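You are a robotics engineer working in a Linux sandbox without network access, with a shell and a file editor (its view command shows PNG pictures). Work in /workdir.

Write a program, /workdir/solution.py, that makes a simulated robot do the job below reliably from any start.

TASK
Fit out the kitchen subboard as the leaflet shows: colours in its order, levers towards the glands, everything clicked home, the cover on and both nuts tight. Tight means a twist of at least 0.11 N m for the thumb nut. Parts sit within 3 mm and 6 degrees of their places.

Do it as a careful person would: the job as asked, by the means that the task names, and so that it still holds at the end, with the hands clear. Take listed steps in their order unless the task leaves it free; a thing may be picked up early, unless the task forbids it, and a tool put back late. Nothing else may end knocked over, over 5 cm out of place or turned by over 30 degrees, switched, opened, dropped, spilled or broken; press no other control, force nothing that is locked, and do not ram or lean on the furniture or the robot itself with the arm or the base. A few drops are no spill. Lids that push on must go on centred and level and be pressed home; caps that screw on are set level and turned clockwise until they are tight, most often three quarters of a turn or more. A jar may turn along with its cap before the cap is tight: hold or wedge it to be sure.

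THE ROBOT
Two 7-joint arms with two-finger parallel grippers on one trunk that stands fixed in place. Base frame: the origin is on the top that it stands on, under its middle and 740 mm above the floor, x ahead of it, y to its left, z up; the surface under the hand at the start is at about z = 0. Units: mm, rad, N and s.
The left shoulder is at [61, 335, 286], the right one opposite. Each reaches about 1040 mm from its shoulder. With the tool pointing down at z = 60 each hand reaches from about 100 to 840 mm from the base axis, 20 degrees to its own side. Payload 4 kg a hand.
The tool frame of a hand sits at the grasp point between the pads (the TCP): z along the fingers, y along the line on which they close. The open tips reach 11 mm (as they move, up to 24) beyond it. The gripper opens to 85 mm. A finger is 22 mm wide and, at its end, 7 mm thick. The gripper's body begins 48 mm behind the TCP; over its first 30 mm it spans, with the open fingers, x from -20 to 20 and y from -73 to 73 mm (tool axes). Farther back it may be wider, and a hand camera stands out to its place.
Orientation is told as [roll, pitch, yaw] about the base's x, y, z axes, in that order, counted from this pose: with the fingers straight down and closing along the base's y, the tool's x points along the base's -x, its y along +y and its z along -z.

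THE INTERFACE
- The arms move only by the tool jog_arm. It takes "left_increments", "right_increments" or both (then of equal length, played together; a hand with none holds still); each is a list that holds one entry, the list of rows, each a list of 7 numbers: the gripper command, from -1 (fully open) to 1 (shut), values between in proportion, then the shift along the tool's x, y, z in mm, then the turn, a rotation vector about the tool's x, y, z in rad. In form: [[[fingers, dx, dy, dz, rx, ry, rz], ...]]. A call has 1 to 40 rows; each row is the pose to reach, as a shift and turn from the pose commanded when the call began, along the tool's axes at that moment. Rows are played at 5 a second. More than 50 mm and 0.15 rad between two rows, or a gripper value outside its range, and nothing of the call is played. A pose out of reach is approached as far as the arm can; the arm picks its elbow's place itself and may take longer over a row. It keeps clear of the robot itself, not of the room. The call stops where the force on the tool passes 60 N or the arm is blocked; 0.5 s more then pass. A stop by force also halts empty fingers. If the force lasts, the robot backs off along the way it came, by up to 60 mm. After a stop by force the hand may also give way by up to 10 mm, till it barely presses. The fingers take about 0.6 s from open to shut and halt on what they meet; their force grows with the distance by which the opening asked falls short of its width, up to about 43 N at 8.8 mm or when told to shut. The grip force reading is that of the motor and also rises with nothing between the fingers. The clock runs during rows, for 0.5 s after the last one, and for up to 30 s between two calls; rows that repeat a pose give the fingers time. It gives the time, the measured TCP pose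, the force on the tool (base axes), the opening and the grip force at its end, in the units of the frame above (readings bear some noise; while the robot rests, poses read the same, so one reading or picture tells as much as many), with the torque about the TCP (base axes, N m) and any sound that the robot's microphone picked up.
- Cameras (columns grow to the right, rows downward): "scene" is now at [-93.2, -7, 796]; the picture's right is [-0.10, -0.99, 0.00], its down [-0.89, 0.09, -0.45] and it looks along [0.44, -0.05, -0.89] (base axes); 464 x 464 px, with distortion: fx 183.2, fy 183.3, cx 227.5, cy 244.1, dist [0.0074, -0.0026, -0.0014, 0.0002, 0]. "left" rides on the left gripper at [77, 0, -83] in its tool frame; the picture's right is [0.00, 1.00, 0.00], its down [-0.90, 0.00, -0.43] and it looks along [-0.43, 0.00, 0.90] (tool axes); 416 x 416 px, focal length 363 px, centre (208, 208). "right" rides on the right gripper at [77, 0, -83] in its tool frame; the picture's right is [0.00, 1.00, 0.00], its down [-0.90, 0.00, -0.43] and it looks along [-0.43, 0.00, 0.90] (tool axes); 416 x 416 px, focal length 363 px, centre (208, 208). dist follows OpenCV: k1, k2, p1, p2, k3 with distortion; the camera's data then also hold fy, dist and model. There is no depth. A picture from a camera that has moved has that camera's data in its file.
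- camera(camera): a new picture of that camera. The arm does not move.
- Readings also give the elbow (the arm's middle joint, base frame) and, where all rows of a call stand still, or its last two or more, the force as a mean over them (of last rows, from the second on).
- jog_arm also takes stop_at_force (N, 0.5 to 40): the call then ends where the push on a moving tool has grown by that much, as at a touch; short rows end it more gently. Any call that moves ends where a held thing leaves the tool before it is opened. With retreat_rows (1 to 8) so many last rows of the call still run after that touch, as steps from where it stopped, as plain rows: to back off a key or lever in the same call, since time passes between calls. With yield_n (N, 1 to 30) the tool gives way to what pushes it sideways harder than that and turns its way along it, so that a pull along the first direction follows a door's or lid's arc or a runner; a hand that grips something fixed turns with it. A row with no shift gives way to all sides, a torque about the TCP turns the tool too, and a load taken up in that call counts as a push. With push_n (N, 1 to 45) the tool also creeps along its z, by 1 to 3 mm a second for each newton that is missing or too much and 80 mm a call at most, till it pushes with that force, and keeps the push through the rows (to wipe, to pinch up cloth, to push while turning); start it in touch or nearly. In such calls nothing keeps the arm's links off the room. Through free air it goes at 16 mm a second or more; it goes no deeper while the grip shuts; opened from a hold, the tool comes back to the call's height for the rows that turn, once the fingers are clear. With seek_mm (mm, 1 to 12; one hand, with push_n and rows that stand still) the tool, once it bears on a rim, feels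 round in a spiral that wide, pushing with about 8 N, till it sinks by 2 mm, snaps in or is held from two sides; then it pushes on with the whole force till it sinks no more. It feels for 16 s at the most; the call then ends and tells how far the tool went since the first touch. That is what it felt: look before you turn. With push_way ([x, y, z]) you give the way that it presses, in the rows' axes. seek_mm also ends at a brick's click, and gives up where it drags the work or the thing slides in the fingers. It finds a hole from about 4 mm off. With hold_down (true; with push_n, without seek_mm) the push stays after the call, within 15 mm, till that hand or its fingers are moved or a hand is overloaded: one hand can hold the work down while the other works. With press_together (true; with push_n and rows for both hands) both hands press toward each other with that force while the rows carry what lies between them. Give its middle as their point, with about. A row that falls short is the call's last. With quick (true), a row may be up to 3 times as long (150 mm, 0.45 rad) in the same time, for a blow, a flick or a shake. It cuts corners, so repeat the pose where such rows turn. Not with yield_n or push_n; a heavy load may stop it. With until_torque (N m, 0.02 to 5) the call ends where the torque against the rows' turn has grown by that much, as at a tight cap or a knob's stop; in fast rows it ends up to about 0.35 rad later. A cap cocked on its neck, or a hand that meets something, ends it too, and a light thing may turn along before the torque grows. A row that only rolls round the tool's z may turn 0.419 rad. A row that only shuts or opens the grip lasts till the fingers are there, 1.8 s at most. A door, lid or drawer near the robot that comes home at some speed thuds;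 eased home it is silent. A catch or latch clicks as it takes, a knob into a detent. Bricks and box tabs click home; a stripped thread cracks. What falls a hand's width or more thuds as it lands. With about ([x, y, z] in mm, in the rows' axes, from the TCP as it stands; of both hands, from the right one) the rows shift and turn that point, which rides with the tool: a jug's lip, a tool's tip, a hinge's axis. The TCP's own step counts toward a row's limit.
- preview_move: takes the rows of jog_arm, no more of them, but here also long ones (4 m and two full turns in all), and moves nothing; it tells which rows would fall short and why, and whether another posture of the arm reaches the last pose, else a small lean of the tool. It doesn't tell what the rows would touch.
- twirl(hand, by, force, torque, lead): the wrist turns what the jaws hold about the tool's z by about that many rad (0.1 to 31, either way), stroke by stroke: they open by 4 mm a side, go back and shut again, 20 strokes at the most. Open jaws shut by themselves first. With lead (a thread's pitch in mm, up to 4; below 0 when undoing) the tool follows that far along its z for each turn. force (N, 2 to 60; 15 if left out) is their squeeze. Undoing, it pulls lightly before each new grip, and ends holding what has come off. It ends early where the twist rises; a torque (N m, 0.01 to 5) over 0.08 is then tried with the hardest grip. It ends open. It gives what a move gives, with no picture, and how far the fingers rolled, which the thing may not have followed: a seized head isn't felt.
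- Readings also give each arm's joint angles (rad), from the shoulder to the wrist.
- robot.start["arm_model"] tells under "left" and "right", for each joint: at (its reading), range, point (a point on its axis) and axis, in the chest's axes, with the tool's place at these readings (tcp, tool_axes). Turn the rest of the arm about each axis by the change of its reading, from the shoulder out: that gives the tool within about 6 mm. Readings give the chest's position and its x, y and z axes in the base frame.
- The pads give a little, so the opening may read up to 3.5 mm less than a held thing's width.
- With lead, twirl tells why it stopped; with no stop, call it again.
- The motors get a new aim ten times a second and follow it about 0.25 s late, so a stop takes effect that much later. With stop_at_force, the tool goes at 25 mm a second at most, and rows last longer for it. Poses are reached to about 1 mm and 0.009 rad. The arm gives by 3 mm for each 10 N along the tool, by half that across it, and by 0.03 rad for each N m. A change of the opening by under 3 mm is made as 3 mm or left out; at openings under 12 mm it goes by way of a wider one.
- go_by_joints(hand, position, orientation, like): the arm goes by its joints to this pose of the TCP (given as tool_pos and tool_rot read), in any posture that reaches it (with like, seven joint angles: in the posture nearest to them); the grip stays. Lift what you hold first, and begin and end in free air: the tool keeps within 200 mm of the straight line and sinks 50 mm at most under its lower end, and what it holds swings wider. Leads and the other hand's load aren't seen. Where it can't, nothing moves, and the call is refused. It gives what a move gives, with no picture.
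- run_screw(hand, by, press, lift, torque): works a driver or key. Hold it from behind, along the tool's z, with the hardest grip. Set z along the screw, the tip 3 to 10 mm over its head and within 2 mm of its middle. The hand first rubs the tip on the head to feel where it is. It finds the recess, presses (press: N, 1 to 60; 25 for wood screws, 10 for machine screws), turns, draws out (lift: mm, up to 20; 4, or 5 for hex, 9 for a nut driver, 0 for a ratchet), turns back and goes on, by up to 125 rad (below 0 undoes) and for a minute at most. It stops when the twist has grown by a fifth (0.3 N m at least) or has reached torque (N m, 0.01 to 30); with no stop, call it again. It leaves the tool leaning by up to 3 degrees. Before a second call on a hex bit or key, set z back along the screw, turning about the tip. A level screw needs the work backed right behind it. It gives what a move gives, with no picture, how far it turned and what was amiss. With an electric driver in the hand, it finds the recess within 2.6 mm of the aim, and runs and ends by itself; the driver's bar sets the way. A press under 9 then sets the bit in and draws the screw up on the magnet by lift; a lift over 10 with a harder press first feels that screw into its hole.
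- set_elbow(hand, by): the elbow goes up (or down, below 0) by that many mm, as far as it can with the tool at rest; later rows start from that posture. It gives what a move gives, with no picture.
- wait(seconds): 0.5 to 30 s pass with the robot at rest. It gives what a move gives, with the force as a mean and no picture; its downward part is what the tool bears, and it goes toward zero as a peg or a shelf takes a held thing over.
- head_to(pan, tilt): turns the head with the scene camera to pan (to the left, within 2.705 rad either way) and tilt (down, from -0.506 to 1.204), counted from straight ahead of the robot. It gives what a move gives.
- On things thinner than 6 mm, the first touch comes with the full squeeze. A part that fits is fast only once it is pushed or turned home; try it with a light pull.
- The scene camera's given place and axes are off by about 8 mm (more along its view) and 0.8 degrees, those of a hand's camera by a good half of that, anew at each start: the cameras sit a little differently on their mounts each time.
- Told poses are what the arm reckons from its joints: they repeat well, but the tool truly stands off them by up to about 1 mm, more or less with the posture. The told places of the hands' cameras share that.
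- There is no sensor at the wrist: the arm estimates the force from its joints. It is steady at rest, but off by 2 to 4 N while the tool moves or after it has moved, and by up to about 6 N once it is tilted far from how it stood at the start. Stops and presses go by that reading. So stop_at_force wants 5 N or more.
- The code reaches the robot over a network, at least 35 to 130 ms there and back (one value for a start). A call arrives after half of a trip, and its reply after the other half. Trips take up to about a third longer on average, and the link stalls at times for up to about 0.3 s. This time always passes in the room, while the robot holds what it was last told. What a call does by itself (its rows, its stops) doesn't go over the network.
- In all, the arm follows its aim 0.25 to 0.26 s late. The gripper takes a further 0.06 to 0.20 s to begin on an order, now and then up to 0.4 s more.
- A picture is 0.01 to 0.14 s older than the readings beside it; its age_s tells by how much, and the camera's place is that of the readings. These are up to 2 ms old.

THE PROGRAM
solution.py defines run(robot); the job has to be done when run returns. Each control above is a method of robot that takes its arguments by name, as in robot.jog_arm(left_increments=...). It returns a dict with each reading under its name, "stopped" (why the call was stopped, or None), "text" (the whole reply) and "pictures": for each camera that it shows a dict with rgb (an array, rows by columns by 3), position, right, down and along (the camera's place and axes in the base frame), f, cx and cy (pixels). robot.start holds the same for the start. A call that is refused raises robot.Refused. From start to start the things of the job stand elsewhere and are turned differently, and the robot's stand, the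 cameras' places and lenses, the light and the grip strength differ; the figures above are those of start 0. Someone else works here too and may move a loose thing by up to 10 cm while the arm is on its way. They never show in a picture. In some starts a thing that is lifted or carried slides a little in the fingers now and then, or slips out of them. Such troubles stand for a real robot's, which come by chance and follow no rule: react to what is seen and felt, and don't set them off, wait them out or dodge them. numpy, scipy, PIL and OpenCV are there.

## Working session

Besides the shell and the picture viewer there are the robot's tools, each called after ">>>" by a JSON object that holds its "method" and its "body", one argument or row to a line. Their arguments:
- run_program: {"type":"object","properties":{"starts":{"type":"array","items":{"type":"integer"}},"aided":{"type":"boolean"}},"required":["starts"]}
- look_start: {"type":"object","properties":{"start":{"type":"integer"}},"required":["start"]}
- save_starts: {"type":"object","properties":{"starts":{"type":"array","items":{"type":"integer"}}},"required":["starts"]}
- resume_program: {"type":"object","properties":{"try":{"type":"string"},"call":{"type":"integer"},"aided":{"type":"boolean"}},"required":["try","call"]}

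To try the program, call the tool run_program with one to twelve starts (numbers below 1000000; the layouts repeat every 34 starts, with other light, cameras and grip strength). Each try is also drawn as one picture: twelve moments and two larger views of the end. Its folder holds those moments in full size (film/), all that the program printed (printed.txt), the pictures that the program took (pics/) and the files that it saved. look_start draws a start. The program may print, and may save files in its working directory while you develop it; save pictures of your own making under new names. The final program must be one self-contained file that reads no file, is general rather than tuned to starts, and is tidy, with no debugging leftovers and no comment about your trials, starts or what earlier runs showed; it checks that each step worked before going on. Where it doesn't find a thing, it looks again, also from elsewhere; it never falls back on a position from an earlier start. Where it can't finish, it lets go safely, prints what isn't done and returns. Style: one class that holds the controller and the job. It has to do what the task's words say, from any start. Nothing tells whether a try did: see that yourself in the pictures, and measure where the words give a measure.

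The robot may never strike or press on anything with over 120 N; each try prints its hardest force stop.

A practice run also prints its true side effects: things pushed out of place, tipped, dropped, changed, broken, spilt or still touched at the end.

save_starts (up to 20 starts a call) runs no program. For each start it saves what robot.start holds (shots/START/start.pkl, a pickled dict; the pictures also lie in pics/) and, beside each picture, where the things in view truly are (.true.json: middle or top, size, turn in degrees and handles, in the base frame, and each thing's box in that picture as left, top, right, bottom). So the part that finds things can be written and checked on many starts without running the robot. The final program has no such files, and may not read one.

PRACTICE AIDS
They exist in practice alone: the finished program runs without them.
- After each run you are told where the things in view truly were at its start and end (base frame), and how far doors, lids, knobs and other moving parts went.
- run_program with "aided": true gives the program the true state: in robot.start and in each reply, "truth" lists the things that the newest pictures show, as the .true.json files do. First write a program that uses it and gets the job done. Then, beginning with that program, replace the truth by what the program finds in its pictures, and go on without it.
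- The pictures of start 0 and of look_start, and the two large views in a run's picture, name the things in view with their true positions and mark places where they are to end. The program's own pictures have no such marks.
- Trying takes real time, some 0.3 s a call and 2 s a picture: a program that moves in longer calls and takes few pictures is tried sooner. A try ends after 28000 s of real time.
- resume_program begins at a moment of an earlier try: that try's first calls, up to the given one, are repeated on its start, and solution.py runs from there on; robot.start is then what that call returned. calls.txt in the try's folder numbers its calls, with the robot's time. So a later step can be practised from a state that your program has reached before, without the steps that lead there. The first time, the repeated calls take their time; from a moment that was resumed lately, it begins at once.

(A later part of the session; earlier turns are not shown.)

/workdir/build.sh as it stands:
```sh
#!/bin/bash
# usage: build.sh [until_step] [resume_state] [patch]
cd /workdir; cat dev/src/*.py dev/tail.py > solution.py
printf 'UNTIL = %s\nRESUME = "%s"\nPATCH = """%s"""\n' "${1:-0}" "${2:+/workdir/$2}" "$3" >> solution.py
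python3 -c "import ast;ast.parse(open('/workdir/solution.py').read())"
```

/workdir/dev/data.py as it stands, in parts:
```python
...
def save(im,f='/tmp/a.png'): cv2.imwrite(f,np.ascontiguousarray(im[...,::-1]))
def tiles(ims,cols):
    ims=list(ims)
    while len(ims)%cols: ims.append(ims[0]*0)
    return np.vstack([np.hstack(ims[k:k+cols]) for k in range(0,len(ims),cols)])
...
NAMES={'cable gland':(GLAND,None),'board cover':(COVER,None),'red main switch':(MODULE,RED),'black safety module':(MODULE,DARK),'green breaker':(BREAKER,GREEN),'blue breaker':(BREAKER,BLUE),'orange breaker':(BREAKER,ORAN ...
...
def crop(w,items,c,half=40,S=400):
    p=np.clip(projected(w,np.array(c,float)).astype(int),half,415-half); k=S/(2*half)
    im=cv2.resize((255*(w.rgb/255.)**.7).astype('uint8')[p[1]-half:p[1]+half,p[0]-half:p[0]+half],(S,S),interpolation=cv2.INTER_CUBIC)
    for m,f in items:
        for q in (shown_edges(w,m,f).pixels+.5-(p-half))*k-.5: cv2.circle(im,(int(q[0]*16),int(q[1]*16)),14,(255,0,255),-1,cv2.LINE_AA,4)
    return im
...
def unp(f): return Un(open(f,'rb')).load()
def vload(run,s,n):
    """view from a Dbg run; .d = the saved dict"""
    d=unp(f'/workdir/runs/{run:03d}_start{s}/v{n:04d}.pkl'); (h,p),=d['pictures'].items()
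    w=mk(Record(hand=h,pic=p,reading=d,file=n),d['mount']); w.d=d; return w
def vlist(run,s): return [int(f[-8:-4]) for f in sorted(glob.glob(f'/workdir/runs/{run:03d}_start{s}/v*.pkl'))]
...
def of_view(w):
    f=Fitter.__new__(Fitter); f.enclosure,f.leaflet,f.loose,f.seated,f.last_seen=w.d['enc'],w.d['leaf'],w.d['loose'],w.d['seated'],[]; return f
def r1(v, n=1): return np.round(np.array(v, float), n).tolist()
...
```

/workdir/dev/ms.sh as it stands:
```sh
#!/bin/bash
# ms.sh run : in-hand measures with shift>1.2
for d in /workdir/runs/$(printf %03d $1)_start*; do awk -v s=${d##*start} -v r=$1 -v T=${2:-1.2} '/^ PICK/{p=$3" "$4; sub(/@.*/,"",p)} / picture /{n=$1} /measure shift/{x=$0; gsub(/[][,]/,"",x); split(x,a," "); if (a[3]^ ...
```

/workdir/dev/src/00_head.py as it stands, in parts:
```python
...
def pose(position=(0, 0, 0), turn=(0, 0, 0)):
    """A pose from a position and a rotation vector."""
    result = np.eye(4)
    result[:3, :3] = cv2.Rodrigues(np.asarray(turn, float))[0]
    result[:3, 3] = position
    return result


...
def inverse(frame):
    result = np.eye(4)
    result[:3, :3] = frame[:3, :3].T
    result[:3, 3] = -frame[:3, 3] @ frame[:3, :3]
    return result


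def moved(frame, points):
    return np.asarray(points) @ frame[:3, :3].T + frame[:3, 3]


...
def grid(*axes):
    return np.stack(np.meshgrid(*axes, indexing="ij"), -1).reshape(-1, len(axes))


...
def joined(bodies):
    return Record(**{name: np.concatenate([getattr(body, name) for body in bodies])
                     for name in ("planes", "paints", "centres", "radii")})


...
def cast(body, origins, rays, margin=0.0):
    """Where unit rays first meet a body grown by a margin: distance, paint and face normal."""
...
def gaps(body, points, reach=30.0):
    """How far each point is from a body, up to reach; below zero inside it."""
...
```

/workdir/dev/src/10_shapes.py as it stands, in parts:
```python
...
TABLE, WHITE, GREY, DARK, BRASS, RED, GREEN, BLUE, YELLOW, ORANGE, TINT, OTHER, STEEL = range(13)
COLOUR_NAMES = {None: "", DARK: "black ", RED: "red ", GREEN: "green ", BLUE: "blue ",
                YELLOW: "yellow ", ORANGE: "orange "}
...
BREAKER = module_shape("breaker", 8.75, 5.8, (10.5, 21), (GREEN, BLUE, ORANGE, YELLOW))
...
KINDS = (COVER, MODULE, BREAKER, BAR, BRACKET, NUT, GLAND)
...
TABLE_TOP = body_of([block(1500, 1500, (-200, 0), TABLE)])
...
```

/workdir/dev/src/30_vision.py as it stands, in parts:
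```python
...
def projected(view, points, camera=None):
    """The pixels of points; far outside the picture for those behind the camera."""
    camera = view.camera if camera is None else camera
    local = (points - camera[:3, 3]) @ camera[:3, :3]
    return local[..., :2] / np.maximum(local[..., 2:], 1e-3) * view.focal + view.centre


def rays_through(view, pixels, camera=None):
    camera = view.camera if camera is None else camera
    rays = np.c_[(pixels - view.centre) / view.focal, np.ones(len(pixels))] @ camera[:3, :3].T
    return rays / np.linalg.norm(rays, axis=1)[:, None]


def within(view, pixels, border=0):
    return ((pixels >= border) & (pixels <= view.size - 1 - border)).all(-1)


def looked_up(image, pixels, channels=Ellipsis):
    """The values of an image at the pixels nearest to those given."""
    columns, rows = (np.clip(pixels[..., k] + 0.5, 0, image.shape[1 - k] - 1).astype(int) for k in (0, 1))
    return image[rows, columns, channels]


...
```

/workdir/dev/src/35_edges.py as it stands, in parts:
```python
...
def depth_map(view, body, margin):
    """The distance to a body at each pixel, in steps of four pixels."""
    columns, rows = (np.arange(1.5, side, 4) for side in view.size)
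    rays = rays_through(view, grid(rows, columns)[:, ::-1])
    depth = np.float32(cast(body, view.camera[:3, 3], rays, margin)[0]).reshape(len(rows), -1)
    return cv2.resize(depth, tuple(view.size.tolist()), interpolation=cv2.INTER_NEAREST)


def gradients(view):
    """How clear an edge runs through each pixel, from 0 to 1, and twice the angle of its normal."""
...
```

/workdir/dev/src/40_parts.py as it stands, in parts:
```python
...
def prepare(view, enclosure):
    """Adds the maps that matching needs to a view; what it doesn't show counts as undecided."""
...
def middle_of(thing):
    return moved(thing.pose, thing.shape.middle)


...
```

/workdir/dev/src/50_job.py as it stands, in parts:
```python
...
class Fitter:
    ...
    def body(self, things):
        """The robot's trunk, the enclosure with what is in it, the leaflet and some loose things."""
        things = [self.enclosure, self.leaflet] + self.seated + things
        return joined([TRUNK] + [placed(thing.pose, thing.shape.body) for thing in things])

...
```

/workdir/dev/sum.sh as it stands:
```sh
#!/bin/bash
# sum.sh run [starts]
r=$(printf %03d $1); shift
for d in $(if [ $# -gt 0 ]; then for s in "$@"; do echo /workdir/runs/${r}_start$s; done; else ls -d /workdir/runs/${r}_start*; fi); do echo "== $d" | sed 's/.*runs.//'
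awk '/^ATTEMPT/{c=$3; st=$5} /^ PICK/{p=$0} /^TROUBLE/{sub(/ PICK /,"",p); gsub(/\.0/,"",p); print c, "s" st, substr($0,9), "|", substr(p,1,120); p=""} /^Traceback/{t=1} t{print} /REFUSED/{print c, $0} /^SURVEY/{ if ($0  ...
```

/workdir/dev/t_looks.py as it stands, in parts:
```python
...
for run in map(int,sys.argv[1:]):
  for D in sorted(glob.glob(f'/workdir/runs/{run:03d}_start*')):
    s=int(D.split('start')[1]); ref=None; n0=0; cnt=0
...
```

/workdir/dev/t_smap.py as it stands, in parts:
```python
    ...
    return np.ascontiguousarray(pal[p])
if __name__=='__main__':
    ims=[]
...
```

>>> {"method": "run_program", "body": {
  "starts": [0,1,4,5,6,8,10,14,16,17],
  "aided": true
}}

```text
start 0: the program ran to its end; ended at 559 s after 171 calls; force stops 0; side effects: none; picture: runs/017_start0/film.png
truly, at the start (base frame, mm): cable gland middle [147.0, -184.0, 10.0], turned -92.0 degrees; board cover middle [398.0, -449.0, 23.0], turned 4.0 degrees; red main switch middle [375.0, 322.0, 38.0], turned -90.0 degrees; black safety module middle [243.0, 367.0, 18.0], turned 101.0 degrees; green breaker middle [347.0, 216.0, 38.0], turned -102.0 degrees; green breaker middle [163.0, 143.0, 38.0], turned -78.0 degrees; blue breaker middle [396.0, 87.0, 38.0], turned -99.0 degrees; blue breaker middle [178.0, 263.0, 38.0], turned -108.0 degrees; blue breaker middle [406.0, 136.0, 38.0], turned -80.0 degrees; orange breaker middle [139.0, -32.0, 38.0], turned -89.0 degrees; yellow breaker middle [275.0, 164.0, 38.0], turned -93.0 degrees; yellow breaker middle [156.0, 84.0, 38.0], turned -102.0 degrees; end bracket middle [629.0, 242.0, 5.0], turned 102.0 degrees; blue neutral bar middle [444.0, 383.0, 7.0], turned -169.0 degrees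; green earth bar middle [523.0, 241.0, 7.0], turned 37.0 degrees; thumb nut middle [60.0, -101.0, 8.0], turned 38.0 degrees
truly, at the end (base frame, mm): cable gland middle [116.0, -105.0, 10.0], turned -25.0 degrees; cable gland middle [282.0, -137.0, 10.0], turned 105.0 degrees; cable gland middle [147.0, -184.0, 10.0], turned -92.0 degrees; board cover middle [398.0, -449.0, 23.0], turned 4.0 degrees; red main switch middle [375.0, 322.0, 38.0], turned -90.0 degrees; black safety module middle [243.0, 367.0, 18.0], turned 101.0 degrees; green breaker middle [172.0, 8.0, 9.0], turned 19.0 degrees; green breaker middle [163.0, 144.0, 38.0], turned -78.0 degrees; blue breaker middle [396.0, 87.0, 38.0], turned -99.0 degrees; blue breaker middle [178.0, 263.0, 38.0], turned -108.0 degrees; blue breaker middle [406.0, 136.0, 38.0], turned -80.0 degrees; orange breaker middle [138.0, -36.0, 38.0], turned -94.0 degrees; yellow breaker middle [275.0, 164.0, 38.0], turned -93.0 degrees; yellow breaker middle [154.0, 107.0, 37.0], turned -96.0 degrees; end bracket middle [277.0, -224.0, 21.0], turned 75.0 degrees; blue neutral bar middle [359.0, -173.0, 15.0], turned -85.0 degrees
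left 1 troubles 0 calls 171 pictures 58 real 1319 cpu 148

start 1: the program ran to its end; ended at 440 s after 133 calls; force stops 0; side effects: none; picture: runs/017_start1/film.png
truly, at the start (base frame, mm): cable gland middle [183.0, 2.0, 10.0], turned 79.0 degrees; cable gland middle [210.0, 104.0, 10.0], turned 125.0 degrees; cable gland middle [152.0, -188.0, 10.0], turned 50.0 degrees; cable gland middle [116.0, 93.0, 10.0], turned 38.0 degrees; board cover middle [291.0, -455.0, 23.0], turned -24.0 degrees; red main switch middle [616.0, 257.0, 18.0], turned 165.0 degrees; black safety module middle [368.0, 384.0, 18.0], turned 132.0 degrees; green breaker middle [341.0, 210.0, 38.0], turned -90.0 degrees; green breaker middle [230.0, 162.0, 38.0], turned -90.0 degrees; blue breaker middle [424.0, 121.0, 38.0], turned -94.0 degrees; blue breaker middle [127.0, 195.0, 38.0], turned -89.0 degrees; blue breaker middle [461.0, 171.0, 38.0], turned -82.0 degrees; orange breaker middle [299.0, 113.0, 38.0], turned -99.0 degrees; yellow breaker middle [231.0, 260.0, 38.0], turned -106.0 degrees; yellow breaker middle [239.0, 201.0, 38.0], turned -83.0 degrees; end bracket middle [30.0, 141.0, 5.0], turned 123.0 degrees
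truly, at the end (base frame, mm): cable gland middle [133.0, -10.0, 10.0], turned 76.0 degrees; cable gland middle [203.0, 114.0, 10.0], turned 133.0 degrees; cable gland middle [152.0, -188.0, 10.0], turned 50.0 degrees; cable gland middle [116.0, 93.0, 10.0], turned 38.0 degrees; board cover middle [291.0, -455.0, 23.0], turned -24.0 degrees; red main switch middle [279.0, -107.0, 26.0], turned -180.0 degrees; black safety module middle [368.0, 384.0, 18.0], turned 132.0 degrees; green breaker middle [341.0, 210.0, 38.0], turned -90.0 degrees; green breaker middle [230.0, 162.0, 38.0], turned -90.0 degrees; blue breaker middle [424.0, 121.0, 38.0], turned -94.0 degrees; blue breaker middle [127.0, 195.0, 38.0], turned -89.0 degrees; blue breaker middle [461.0, 171.0, 38.0], turned -82.0 degrees; orange breaker middle [299.0, 113.0, 38.0], turned -99.0 degrees; yellow breaker middle [231.0, 260.0, 38.0], turned -106.0 degrees; yellow breaker middle [239.0, 201.0, 38.0], turned -83.0 degrees; end bracket middle [30.0, 141.0, 5.0], turned 123.0 degrees
left 1 troubles 0 calls 133 pictures 43 real 1233 cpu 147

start 4: the program ran to its end; ended at 924 s after 343 calls; force stops 0; side effects: none; picture: runs/017_start4/film.png
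truly, at the start (base frame, mm): cable gland middle [393.0, 115.0, 10.0], turned 107.0 degrees; cable gland middle [-21.0, 230.0, 10.0], turned 132.0 degrees; cable gland middle [182.0, -262.0, 10.0], turned 111.0 degrees; board cover middle [284.0, -513.0, 23.0], turned -66.0 degrees; red main switch middle [481.0, 301.0, 18.0], turned 166.0 degrees; black safety module middle [483.0, 436.0, 18.0], turned -146.0 degrees; green breaker middle [364.0, 256.0, 38.0], turned -76.0 degrees; green breaker middle [144.0, 204.0, 38.0], turned -104.0 degrees; blue breaker middle [317.0, 155.0, 38.0], turned -80.0 degrees; blue breaker middle [197.0, 332.0, 38.0], turned -99.0 degrees; blue breaker middle [273.0, 208.0, 38.0], turned -88.0 degrees; orange breaker middle [100.0, 135.0, 38.0], turned -99.0 degrees; yellow breaker middle [312.0, 305.0, 38.0], turned -84.0 degrees; yellow breaker middle [201.0, 253.0, 38.0], turned -98.0 degrees; end bracket middle [96.0, 18.0, 5.0], turned 159.0 degrees; blue neutral bar middle [235.0, 412.0, 7.0], turned -20.0 degrees
truly, at the end (base frame, mm): 
left 1 troubles 0 calls 343 pictures 93 real 1764 cpu 188

start 5: the simulator could not run this start; take another

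start 6: the program ran to its end; ended at 499 s after 173 calls; force stops 0; side effects: none; picture: runs/017_start6/film.png
truly, at the start (base frame, mm): cable gland middle [308.0, -459.0, 10.0], turned 138.0 degrees; cable gland middle [89.0, -227.0, 10.0], turned -24.0 degrees; board cover middle [331.0, -752.0, 23.0], turned 165.0 degrees; red main switch middle [161.0, 138.0, 18.0], turned -126.0 degrees; black safety module middle [415.0, 240.0, 18.0], turned 87.0 degrees; green breaker middle [465.0, -32.0, 38.0], turned -97.0 degrees; green breaker middle [230.0, -57.0, 38.0], turned -85.0 degrees; blue breaker middle [425.0, -136.0, 38.0], turned -111.0 degrees; blue breaker middle [348.0, 27.0, 38.0], turned -88.0 degrees; blue breaker middle [333.0, -81.0, 38.0], turned -93.0 degrees; orange breaker middle [216.0, -97.0, 38.0], turned -88.0 degrees; yellow breaker middle [345.0, 89.0, 38.0], turned -95.0 degrees; yellow breaker middle [229.0, 29.0, 38.0], turned -100.0 degrees; end bracket middle [114.0, -3.0, 5.0], turned 150.0 degrees; blue neutral bar middle [452.0, 45.0, 7.0], turned 95.0 degrees; green earth bar middle [578.0, 19.0, 7.0], turned 62.0 degrees
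truly, at the end (base frame, mm): cable gland middle [308.0, -459.0, 10.0], turned 138.0 degrees; cable gland middle [140.0, -485.0, 10.0], turned 60.0 degrees; cable gland middle [172.0, -242.0, 10.0], turned -61.0 degrees; cable gland middle [89.0, -227.0, 10.0], turned -24.0 degrees; board cover middle [332.0, -299.0, 67.0], turned -90.0 degrees; red main switch middle [161.0, 138.0, 18.0], turned -126.0 degrees; black safety module middle [415.0, 240.0, 18.0], turned 87.0 degrees; green breaker middle [327.0, -201.0, 45.0], turned -90.0 degrees; green breaker middle [327.0, -220.0, 45.0], turned -90.0 degrees; blue breaker middle [425.0, -136.0, 38.0], turned -111.0 degrees; blue breaker middle [348.0, 27.0, 38.0], turned -88.0 degrees; blue breaker middle [327.0, -239.0, 45.0], turned -90.0 degrees; orange breaker middle [216.0, -97.0, 38.0], turned -88.0 degrees; yellow breaker middle [345.0, 89.0, 38.0], turned -95.0 degrees; yellow breaker middle [229.0, 29.0, 38.0], turned -100.0 degrees; end bracket middle [114.0, -3.0, 5.0], turned 150.0 degrees
left 1 troubles 0 calls 165 pictures 53 real 1335 cpu 170

start 8: the program ran to its end; ended at 742 s after 251 calls; force stops 0; side effects: none; picture: runs/017_start8/film.png
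truly, at the start (base frame, mm): cable gland middle [118.0, 110.0, 10.0], turned 135.0 degrees; cable gland middle [504.0, 18.0, 10.0], turned -177.0 degrees; cable gland middle [22.0, 248.0, 10.0], turned -61.0 degrees; board cover middle [385.0, -204.0, 23.0], turned 150.0 degrees; red main switch middle [329.0, 647.0, 18.0], turned -65.0 degrees; black safety module middle [94.0, 641.0, 18.0], turned -10.0 degrees; green breaker middle [343.0, 520.0, 38.0], turned -85.0 degrees; green breaker middle [218.0, 449.0, 38.0], turned -85.0 degrees; blue breaker middle [355.0, 385.0, 38.0], turned -84.0 degrees; blue breaker middle [348.0, 447.0, 38.0], turned -103.0 degrees; orange breaker middle [197.0, 404.0, 38.0], turned -97.0 degrees; yellow breaker middle [351.0, 569.0, 38.0], turned -92.0 degrees; yellow breaker middle [190.0, 535.0, 38.0], turned -103.0 degrees; end bracket middle [139.0, 265.0, 5.0], turned -101.0 degrees; blue neutral bar middle [430.0, 570.0, 7.0], turned 105.0 degrees; green earth bar middle [638.0, 595.0, 7.0], turned 116.0 degrees
truly, at the end (base frame, mm): cable gland middle [118.0, 110.0, 10.0], turned 135.0 degrees; cable gland middle [22.0, 248.0, 10.0], turned -61.0 degrees; board cover middle [385.0, -204.0, 23.0], turned 150.0 degrees; red main switch middle [324.0, 646.0, 18.0], turned -68.0 degrees; black safety module middle [94.0, 641.0, 18.0], turned -10.0 degrees; green breaker middle [343.0, 520.0, 38.0], turned -85.0 degrees; green breaker middle [218.0, 449.0, 38.0], turned -85.0 degrees; blue breaker middle [355.0, 385.0, 38.0], turned -84.0 degrees; blue breaker middle [283.0, 158.0, 29.0], turned 0.0 degrees; blue breaker middle [348.0, 447.0, 38.0], turned -103.0 degrees; orange breaker middle [197.0, 404.0, 38.0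], turned -97.0 degrees; yellow breaker middle [351.0, 569.0, 38.0], turned -92.0 degrees; yellow breaker middle [190.0, 535.0, 38.0], turned -103.0 degrees; end bracket middle [276.0, 212.0, 21.0], turned 108.0 degrees; blue neutral bar middle [430.0, 570.0, 7.0], turned 105.0 degrees; green earth bar middle [275.0, 119.0, 11.0], turned 105.0 degrees
left 1 troubles 0 calls 247 pictures 78 real 1593 cpu 236

start 10: the simulator could not run this start; take another

start 14: the program did not end by itself; ended at 127 s after 42 calls; force stops 0; side effects: none; picture: runs/017_start14/film.png
truly, at the start (base frame, mm): cable gland middle [44.0, 466.0, 10.0], turned -58.0 degrees; cable gland middle [467.0, 308.0, 10.0], turned 101.0 degrees; cable gland middle [223.0, 73.0, 10.0], turned -123.0 degrees; cable gland middle [221.0, 190.0, 10.0], turned 37.0 degrees; board cover middle [367.0, -239.0, 23.0], turned 175.0 degrees; red main switch middle [671.0, 425.0, 18.0], turned 24.0 degrees; black safety module middle [32.0, 628.0, 18.0], turned 80.0 degrees; green breaker middle [449.0, 511.0, 38.0], turned -96.0 degrees; green breaker middle [214.0, 457.0, 38.0], turned -97.0 degrees; blue breaker middle [343.0, 412.0, 38.0], turned -94.0 degrees; blue breaker middle [226.0, 571.0, 38.0], turned -93.0 degrees; blue breaker middle [468.0, 412.0, 38.0], turned -69.0 degrees; orange breaker middle [165.0, 391.0, 38.0], turned -117.0 degrees; yellow breaker middle [330.0, 578.0, 38.0], turned -55.0 degrees; yellow breaker middle [248.0, 518.0, 38.0], turned -92.0 degrees; end bracket middle [179.0, 316.0, 5.0], turned -117.0 degrees
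truly, at the end (base frame, mm): cable gland middle [44.0, 466.0, 10.0], turned -58.0 degrees; cable gland middle [467.0, 308.0, 10.0], turned 101.0 degrees; cable gland middle [223.0, 73.0, 10.0], turned -123.0 degrees; cable gland middle [221.0, 190.0, 10.0], turned 37.0 degrees; board cover middle [367.0, -239.0, 23.0], turned 175.0 degrees; red main switch middle [671.0, 425.0, 18.0], turned 24.0 degrees; black safety module middle [32.0, 628.0, 18.0], turned 80.0 degrees; green breaker middle [449.0, 511.0, 38.0], turned -96.0 degrees; green breaker middle [214.0, 457.0, 38.0], turned -97.0 degrees; blue breaker middle [343.0, 412.0, 38.0], turned -94.0 degrees; blue breaker middle [226.0, 571.0, 38.0], turned -93.0 degrees; blue breaker middle [468.0, 412.0, 38.0], turned -69.0 degrees; orange breaker middle [165.0, 391.0, 38.0], turned -117.0 degrees; yellow breaker middle [330.0, 578.0, 38.0], turned -55.0 degrees; yellow breaker middle [248.0, 518.0, 38.0], turned -92.0 degrees; end bracket middle [179.0, 316.0, 5.0], turned -117.0 degrees

start 16: the program ran to its end; ended at 746 s after 247 calls; force stops 0; side effects: none; picture: runs/017_start16/film.png
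truly, at the start (base frame, mm): cable gland middle [437.0, 159.0, 10.0], turned -129.0 degrees; cable gland middle [44.0, -155.0, 10.0], turned -144.0 degrees; cable gland middle [221.0, -318.0, 10.0], turned -48.0 degrees; cable gland middle [153.0, 17.0, 10.0], turned 11.0 degrees; board cover middle [413.0, -551.0, 23.0], turned 52.0 degrees; red main switch middle [329.0, 373.0, 18.0], turned -63.0 degrees; black safety module middle [470.0, 234.0, 18.0], turned 90.0 degrees; green breaker middle [366.0, 204.0, 38.0], turned -87.0 degrees; green breaker middle [188.0, 155.0, 38.0], turned -80.0 degrees; blue breaker middle [334.0, 93.0, 38.0], turned -64.0 degrees; blue breaker middle [343.0, 295.0, 38.0], turned -92.0 degrees; blue breaker middle [355.0, 145.0, 38.0], turned -90.0 degrees; orange breaker middle [207.0, 96.0, 38.0], turned -105.0 degrees; yellow breaker middle [359.0, 243.0, 38.0], turned -89.0 degrees; yellow breaker middle [254.0, 257.0, 38.0], turned -91.0 degrees; end bracket middle [427.0, 85.0, 5.0], turned -170.0 degrees
truly, at the end (base frame, mm): cable gland middle [437.0, 159.0, 10.0], turned -129.0 degrees; cable gland middle [44.0, -155.0, 10.0], turned -144.0 degrees; cable gland middle [221.0, -318.0, 10.0], turned -48.0 degrees; cable gland middle [228.0, -34.0, 10.0], turned -90.0 degrees; board cover middle [413.0, -551.0, 23.0], turned 52.0 degrees; red main switch middle [327.0, -10.0, 45.0], turned -90.0 degrees; black safety module middle [327.0, -46.0, 45.0], turned -90.0 degrees; green breaker middle [327.0, -73.0, 45.0], turned -90.0 degrees; green breaker middle [258.0, -89.0, 51.0], turned -95.0 degrees; blue breaker middle [334.0, 93.0, 38.0], turned -64.0 degrees; blue breaker middle [343.0, 295.0, 38.0], turned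 -92.0 degrees; blue breaker middle [355.0, 145.0, 38.0], turned -90.0 degrees; orange breaker middle [207.0, 96.0, 38.0], turned -105.0 degrees; yellow breaker middle [359.0, 243.0, 38.0], turned -89.0 degrees; yellow breaker middle [254.0, 257.0, 38.0], turned -91.0 degrees; end bracket middle [431.0, 86.0, 5.0], turned -169.0 degrees
left 1 troubles 0 calls 247 pictures 72 real 1565 cpu 189

start 17: the program ran to its end; ended at 856 s after 313 calls; force stops 0; side effects: none; picture: runs/017_start17/film.png
truly, at the start (base frame, mm): cable gland middle [378.0, 554.0, 10.0], turned 41.0 degrees; cable gland middle [273.0, 323.0, 10.0], turned -101.0 degrees; cable gland middle [158.0, 236.0, 10.0], turned -38.0 degrees; cable gland middle [168.0, 369.0, 10.0], turned 11.0 degrees; board cover middle [270.0, -181.0, 23.0], turned 121.0 degrees; red main switch middle [778.0, 580.0, 18.0], turned 3.0 degrees; black safety module middle [580.0, 622.0, 18.0], turned -162.0 degrees; green breaker middle [642.0, 361.0, 38.0], turned -138.0 degrees; green breaker middle [351.0, 474.0, 38.0], turned -168.0 degrees; blue breaker middle [553.0, 295.0, 38.0], turned -122.0 degrees; blue breaker middle [525.0, 541.0, 38.0], turned -121.0 degrees; blue breaker middle [512.0, 399.0, 38.0], turned -122.0 degrees; orange breaker middle [418.0, 400.0, 38.0], turned -109.0 degrees; yellow breaker middle [602.0, 462.0, 38.0], turned -138.0 degrees; yellow breaker middle [539.0, 454.0, 38.0], turned -138.0 degrees; end bracket middle [590.0, 335.0, 5.0], turned -127.0 degrees
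truly, at the end (base frame, mm): cable gland middle [273.0, 323.0, 10.0], turned -101.0 degrees; cable gland middle [158.0, 236.0, 10.0], turned -38.0 degrees; cable gland middle [168.0, 369.0, 10.0], turned 11.0 degrees; board cover middle [270.0, -181.0, 23.0], turned 121.0 degrees; red main switch middle [436.0, 257.0, 45.0], turned -135.0 degrees; black safety module middle [411.0, 231.0, 45.0], turned -135.0 degrees; green breaker middle [392.0, 212.0, 45.0], turned -135.0 degrees; green breaker middle [379.0, 199.0, 45.0], turned -135.0 degrees; blue breaker middle [354.0, 174.0, 45.0], turned -135.0 degrees; blue breaker middle [366.0, 187.0, 45.0], turned -135.0 degrees; blue breaker middle [248.0, 259.0, 22.0], turned 126.0 degrees; orange breaker middle [418.0, 400.0, 38.0], turned -109.0 degrees; yellow breaker middle [602.0, 462.0, 38.0], turned -138.0 degrees; yellow breaker middle [539.0, 454.0, 38.0], turned -138.0 degrees; end bracket middle [430.0, 162.0, 27.0], turned 159.0 degrees; blue neutral bar middle [516.0, 171.0, 7.0], turned -167.0 degrees
left 1 troubles 1 calls 313 pictures 87 real 1799 cpu 239
```

```bash
cd /workdir; free -m; cat /sys/fs/cgroup/memory.max /sys/fs/cgroup/memory.peak /sys/fs/cgroup/memory.events 2>/dev/null; df -h /workdir | tail -1; ls runs/017_start14 runs/017_start5 runs/017_start10 2>&1| tr '\n' ' ' | cut -c1-900; echo; cat runs/017_start14/printed.txt | tail -5; tail -3 runs/017_start14/log.txt | cut -c1-150; dev/sum.sh 17 | grep -v REFUSED; dev/ms.sh 17; grep -h "^DROP \|MODE" runs/017_*/log.txt | tr '\n' ';'
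```

```text
               total        used        free      shared  buff/cache   available
Mem:            3984         339        3025          13         854        3645
Swap:              0           0           0
/dev/vda        252G   18G   65G  22% /
runs/017_start10: log.txt pics printed.txt solution.py v0006.pkl v0008.pkl v0010.pkl v0012.pkl v0014.pkl v0016.pkl v0019.pkl v0024.pkl v0026.pkl v0028.pkl v0030.pkl v0032.pkl v0035.pkl v0037.pkl  runs/017_start14: calls.txt film film.png log.txt pics printed.txt solution.py v0008.pkl v0010.pkl v0013.pkl v0015.pkl v0017.pkl v0019.pkl v0021.pkl v0026.pkl v0028.pkl v0030.pkl v0032.pkl v0034.pkl v0037.pkl v0040.pkl v0042.pkl  runs/017_start5: log.txt pics printed.txt solution.py v0006.pkl v0008.pkl v0010.pkl v0012.pkl v0014.pkl v0016.pkl v0018.pkl v0023.pkl v0025.pkl v0027.pkl v0029.pkl v0031.pkl v0033.pkl v0035.pkl 

    new gland@[468.4, 307.4, 10.0] yaw109 up[-0.0, -0.0, 1.0] s0.39
   41 t126 r go_  {'dq': 0.01} -> [419.7, -205.3, 333.1] F [1.0, 0.0, -0.0] w 85.2
   42 picture right
017_start0
017_start1
 s the fingers missed the gland | right gland@[183.3, 2.4, 9.7] yaw80 up[0, 0, 1] s0.76 w11 tilt 3>3 cost 6 open 27 SEAT
 s the end bracket couldn't be taken as planned | right end bracket@[29.9, 140.5, 4.9] yaw153 up[1, 0, -0] s0.58 w52 tilt 30>60 cost 63 open 68 to [547, 400, 2]
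017_start10
017_start14
017_start16
146 s19 the fingers missed the end bracket | left end bracket@[426.3, 84.8, 4.6] yaw13 up[1, -0, 0] s0.62 w34 tilt 3>3 cost 44 open 50 to [547, 263, 7]
017_start17
57 s14 the red module has slid in the fingers | left red module@[776.8, 581.3, 17.8] yaw-6 up[1, -0, -0] s0.59 w45 tilt 15>15 cost 55 open 61 to [141, 5, 20]
017_start4
017_start5
017_start6
SURVEY 322.2 pictures 31 cpu 162 enc [327.3, -300.2, 0.1] missing []
017_start8
SURVEY 410.8 pictures 48 cpu 209 enc [326.8, 200.2, 0.2] missing []
 s the red module slipped out | left red module@[329.1, 646.8, 18.2] yaw149 up[1, -0, 0] s0.70 w45 tilt 30>60 cost 64 open 61 to [587, -100, 2]
MODE /workdir/runs/017_start0 0;DROP 69 blue_bar 378.3 -175.4 112.0;DROP 91 gland 243.5 -25.4 101.3;DROP 116 end_bracket 348.4 -200.5 121.7;DROP 138 thumb_nut 238.2 32.8 114.0;DROP 160 green_breaker 303.6 -64.4 143.1;MODE /workdir/runs/017_start1 1;DROP 60 green_bar 338.4 -165.3 113.0;DROP 98 thumb_nut 254.8 29.9 112.4;DROP 122 red_module 296.3 -105.9 122.8;MODE /workdir/runs/017_start16 16;DROP 180 blue_bar 386.0 -62.9 111.8;DROP 202 gland 227.8 -33.5 97.6;DROP 236 green_breaker 308.3 -99.9 143.2;MODE /workdir/runs/017_start17 17;DROP 258 green_bar 431.1 240.0 112.1;DROP 280 end_bracket 390.2 163.9 111.0;DROP 302 blue_breaker 314.7 147.6 142.1;MODE /workdir/runs/017_start4 4;DROP 310 end_bracket 350.5 -64.4 110.3;DROP 332 gland 167.6 17.6 96.9;MODE /workdir/runs/017_start6 6;DROP 154 cover 329.3 -308.8 128.5;MODE /workdir/runs/017_start8 8;DROP 149 green_bar 301.7 93.3 112.0;DROP 174 gland 302.4 111.8 143.1;DROP 197 end_bracket 276.7 243.5 109.7;DROP 223 thumb_nut 262.0 303.7 112.7;
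```

```bash
cd /workdir/dev; cat > drops.py <<'E'
from data import *
import re
def cases(run):
    out=[]
    for D in sorted(glob.glob(f'/workdir/runs/{run:03d}_start*'),key=lambda d:int(d.split('start')[1])):
        s=int(D.split('start')[1]); L=open(D+'/log.txt').read()
        for m,e in zip(re.finditer(r'^DROP (\d+) (\S+) (\S+) (\S+) (\S+)',L,re.M),re.finditer(r'^DROPPED (\d+)',L,re.M)):
            n0,n1=int(m[1]),int(e[1]); ns=[n for n in vlist(run,s) if n0<n<=n1]; name=m[2].replace('_',' ')
            model,tint=[(k,t) for k in KINDS for t in k.tints if COLOUR_NAMES[t]+k.name==name][0]
            place=np.array([float(m[k]) for k in (3,4,5)]); T=[]
            for n in ns:
                d=unp(D+f'/v{n:04d}.pkl'); T+=[t for t in d['truth'] if NAMES.get(t['name'])==(model,tint)]
            known=[middle_of(t) for t in d['loose']+d['seated'] if t.shape is model and t.tint==tint]
            T=[t for t in T if all(math.dist(t['centre'],k)>6 for k in known)]
            t=min(T,key=lambda t:math.dist(t['centre'][:2],place[:2])) if T else None
            out.append(Record(run=run,s=s,ns=ns,model=model,tint=tint,name=name,place=place,truth=t,enc=d['enc'].pose))
    return out
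if __name__=='__main__':
    C=cases(17); ims=[]
    for k,c in enumerate(C):
        t=c.truth; print(k,c.s,c.name,len(c.ns),t and (r1(moved(inverse(c.enc),t['centre']),0),t['tilt'],t['foot_top_z'],'moved',round(math.dist(t['centre'][:2],c.place[:2]))))
        w=vload(17,c.s,c.ns[0]); im=crop(w,[],t['centre'] if t else c.place*(1,1,.2),75 if c.model.radius<70 else 200,260).copy(); cv2.putText(im,f'{k} {c.name}',(4,16),0,.55,(255,0,0),2); ims.append(im)
    save(tiles(ims,6))
E
python3 drops.py
```

```text
0 0 blue bar 5 ([73.0, 32.0, 15.0], 0, [4.0, 25.0], 'moved', 19)
1 0 gland 5 ([37.0, -45.0, 10.0], 90, [4.0, 15.0], 'moved', 118)
2 0 end bracket 5 ([124.0, -50.0, 21.0], 180, [4.0, 38.0], 'moved', 75)
3 0 thumb nut 5 None
4 0 green breaker 5 ([-108.0, -154.0, 9.0], 90, [0.0, 18.0], 'moved', 150)
5 1 green bar 5 None
6 1 thumb nut 5 None
7 1 red module 5 ([7.0, -48.0, 26.0], 95, [2.0, 50.0], 'moved', 17)
8 4 end bracket 5 ([21.0, 81.0, 33.0], 87, [22.0, 45.0], 'moved', 10)
9 4 gland 5 None
10 6 cover 5 ([-1.0, 5.0, 67.0], 3, [37.0, 98.0], 'moved', 10)
11 8 green bar 5 None
12 8 gland 5 None
13 8 end bracket 5 ([-12.0, -51.0, 21.0], 0, [4.0, 38.0], 'moved', 32)
14 8 thumb nut 5 None
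15 16 blue bar 5 None
16 16 gland 5 ([-66.0, -98.0, 10.0], 0, [0.0, 20.0], 'moved', 1)
17 16 green breaker 5 ([-11.0, -68.0, 51.0], 84, [4.0, 98.0], 'moved', 51)
18 17 green bar 5 None
19 17 end bracket 5 ([-19.0, 63.0, 27.0], 90, [22.0, 32.0], 'moved', 40)
20 17 blue breaker 5 ([42.0, -134.0, 22.0], 106, [-7.0, 51.0], 'moved', 130)
```

View /tmp/a.png

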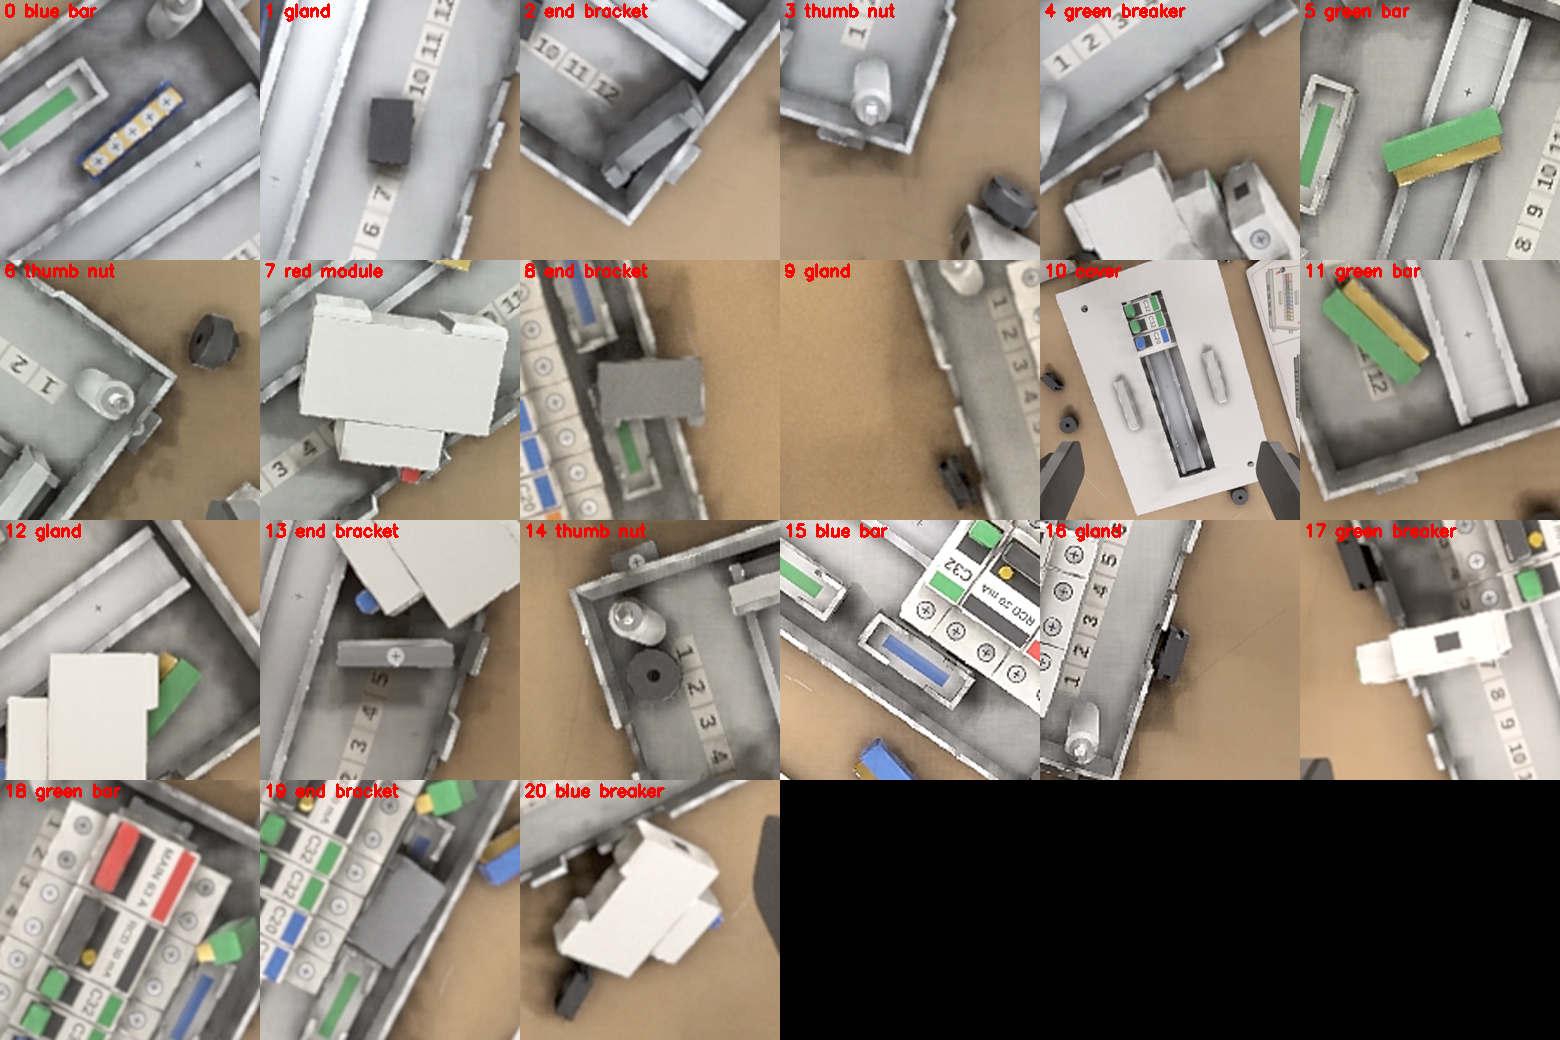

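```bash
cd /workdir/dev; cat > src/42_strays.py <<'E'
def edge_cloud(views, paints, world):
    """Points clear of a known body at which several views agree on an edge of one of some paints."""
    maps, cloud = [], []
    for view in views:
        strength, double = gradients(view)
        pixels = grid(np.arange(view.size[1]), np.arange(view.size[0]))[:, ::-1]
        rays = rays_through(view, pixels)
        planes = np.cross(rays, rays_through(view, pixels + np.c_[-np.sin(double.flat[:] / 2), np.cos(double.flat[:] / 2)]))
        planes /= np.linalg.norm(planes, axis=1)[:, None]
        painted = cv2.dilate(np.float32(np.max([view.chances[paint] for paint in paints], 0)), np.ones((7, 7)))
        maps.append(np.float32(np.dstack([strength, painted, np.minimum(view.robot, depth_map(view, world, -1)),
                                          planes.reshape(*strength.shape, 3)])))
    for view, own in zip(views, maps):
        pixels = 2 * np.argwhere((own[::2, ::2, 0] > 0.35) & (own[::2, ::2, 1] > 0.5))[:, ::-1]
        pixels = pixels[(looked_up(view.robot, pixels) > 1e5) & within(view, pixels, 4)]
        rays, eye = rays_through(view, pixels), view.camera[:3, 3]
        ways = np.cross(looked_up(own, pixels)[:, 3:], rays)
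        ways = np.float32([np.cos(slope) * ways + np.sin(slope) * rays for slope in np.linspace(-1.1, 1.1, 9)])
        ranges = cast(world, eye, rays)[0][:, None] - np.arange(-1.5, 110, 1.5)
        points = eye + rays[:, None] * ranges[..., None]
        matches, counts, painted = 0, 0.7, 1
        for other, theirs in zip(views, maps):
            if other is not view:
                spots = projected(other, points)
                found = looked_up(theirs, spots)
                seen = within(other, spots) & (np.linalg.norm(points - other.camera[:3, 3], axis=2) < found[..., 2] + 5)
                askew = found[..., 3:] @ ways.transpose(1, 2, 0)
                matches += (seen * found[..., 0])[..., None] * np.maximum(1 - (askew / 0.3) ** 2, 0)
                counts, painted = counts + seen, np.minimum(painted, np.maximum(found[..., 1], ~seen))
        scores = matches.max(2) / counts * np.minimum(2 * painted, 1)
        best = points[np.arange(len(points)), scores.argmax(1)]
        sure = (scores.max(1) > 0.5) & (scores.max(1) > scores[:, :4].max(1) + 0.15)
        cloud.append(best[sure & (gaps(world, best, 4) > 3)])
    return np.vstack(cloud)


E
cat > t_cloud.py <<'E'
from drops import *
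def setup(c):
    V=[vload(c.run,c.s,n) for n in c.ns]; f=of_view(V[0])
    for w in V: prepare(w,f.enclosure.pose)
    return V,f,joined([f.body(f.loose),TABLE_TOP])
def allcases():
    C=cases(17); C[12].model,C[12].tint,C[12].name=BREAKER,BLUE,'blue breaker'; return C
if __name__=='__main__':
    C=allcases(); ims=[]
    for k in map(int,sys.argv[1:]):
        c=C[k]; V,f,world=setup(c); t0=time.time()
        paints={c.tint if p==TINT else p for p in c.model.body.paints}-{OTHER,STEEL}
        P=edge_cloud(V,paints,world); print(k,len(P),'%.1fs'%(time.time()-t0))
        im=V[0].rgb.copy()
        for p,q in zip(P,projected(V[0],P)): cv2.circle(im,tuple(np.int32(q+.5).tolist()),1,(255,int(min(255,p[2]*3)),0) ,-1)
        cv2.putText(im,f'{k} {c.name}',(4,16),0,.55,(255,0,255),2); ims.append(im)
    save(tiles(ims,4))
E
python3 t_cloud.py 1 2 5 7 8 12 13 14 17 18 19 20
```

```text
1 9359 3.5s
2 13335 4.2s
5 1646 0.6s
7 17480 3.7s
8 16123 4.2s
12 17286 3.7s
13 17583 4.4s
14 15587 3.6s
17 14809 4.5s
18 986 0.7s
19 15519 4.1s
20 15635 3.5s
```

View /tmp/a.png

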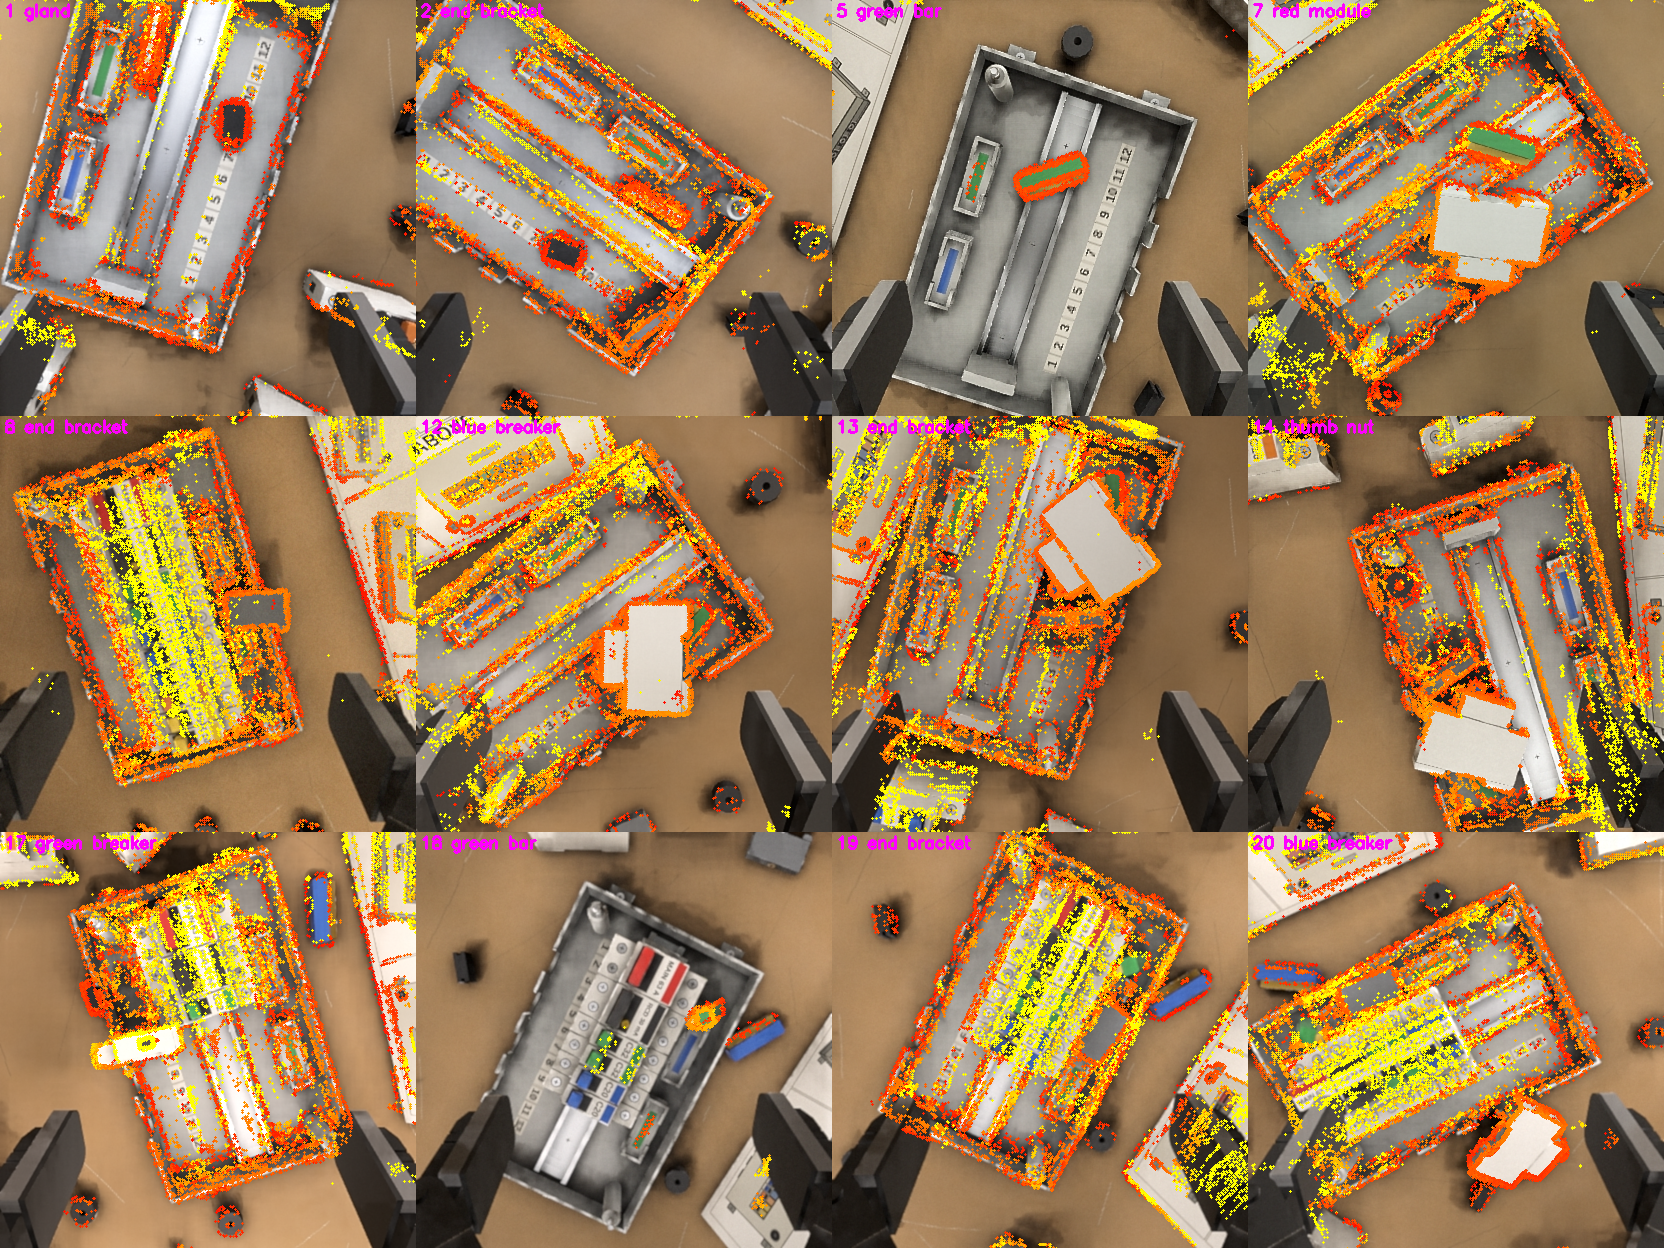

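```bash
cd /workdir/dev; cat > src/42_strays.py <<'E'
def edge_cloud(views, middle, world):
    """Points near a place, clear of a known body, at which several views agree on an edge."""
    steps = np.arange(-200, 201, 1.0)
    columns = grid(steps, steps, [0]).reshape(len(steps), len(steps), 3) + middle * (1, 1, 0)
    images = [np.log(np.float32(view.rgb) + 12) for view in views]
    depths = [np.minimum(view.robot, depth_map(view, world, -1)) for view in views]
    levels, scores = np.arange(0, 125, 1.5), []
    for level in levels:
        total, power, count = 0, 0, 0
        for view, image, depth in zip(views, images, depths):
            pixels = np.float32(projected(view, columns + level * Z))
            ranges = np.linalg.norm(columns + level * Z - view.camera[:3, 3], axis=2)
            seen = within(view, pixels, 2) & (ranges < looked_up(depth, pixels) + 6)
            flat = cv2.remap(image, pixels, None, cv2.INTER_LINEAR)
            slope = np.dstack([cv2.Sobel(flat, cv2.CV_32F, k, 1 - k, scale=1 / 8) for k in (0, 1)])
            size = (slope ** 2).sum(2)
            total += slope * (seen / np.sqrt(size + 0.01))[..., None]
            power, count = power + seen * size / (size + 0.01), count + seen
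        shared = ((total ** 2).sum(2) - power) / np.maximum(count - 1, 2)
        scores.append(np.float32(cv2.blur(shared, (5, 5)) / (cv2.blur(power, (5, 5)) + 0.12 * len(views))))
    scores = np.array(scores)
    points = columns + levels[scores.argmax(0), None] * Z
    return points, scores.max(0)


E
cat > t_cloud.py <<'E'
from drops import *
def setup(c):
    V=[vload(c.run,c.s,n) for n in c.ns]; f=of_view(V[0])
    for w in V: prepare(w,f.enclosure.pose)
    return V,f,joined([f.body(f.loose),TABLE_TOP])
def allcases():
    C=cases(17); C[12].model,C[12].tint,C[12].name=BREAKER,BLUE,'blue breaker'; return C
if __name__=='__main__':
    C=allcases(); ims=[]
    for k in map(int,sys.argv[1:]):
        c=C[k]; V,f,world=setup(c); t0=time.time()
        P,S=edge_cloud(V,f.enclosure.pose[:3,3],world); g=gaps(world,P.reshape(-1,3),10).reshape(S.shape)
        im=np.dstack([np.clip(S,0,1)*200]*3).astype('uint8')
        im[(S>.35)&(g>3)]=(0,120,255); im[(S>.5)&(g>3)]=(255,0,0); print(k,((S>.5)&(g>3)).sum(),'%.1fs'%(time.time()-t0))
        im=np.ascontiguousarray(im[::-1,::-1]); cv2.putText(im,f'{k} {c.name}',(4,16),0,.55,(255,0,255),2); ims.append(im)
    save(tiles(ims,4))
E
python3 t_cloud.py 1 2 7 8 13 14 17 19
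```

```text
1 10510 11.0s
2 10889 10.6s
7 9021 11.1s
8 5264 10.3s
13 10369 11.5s
14 8374 10.6s
17 10285 10.1s
19 10303 10.3s
```

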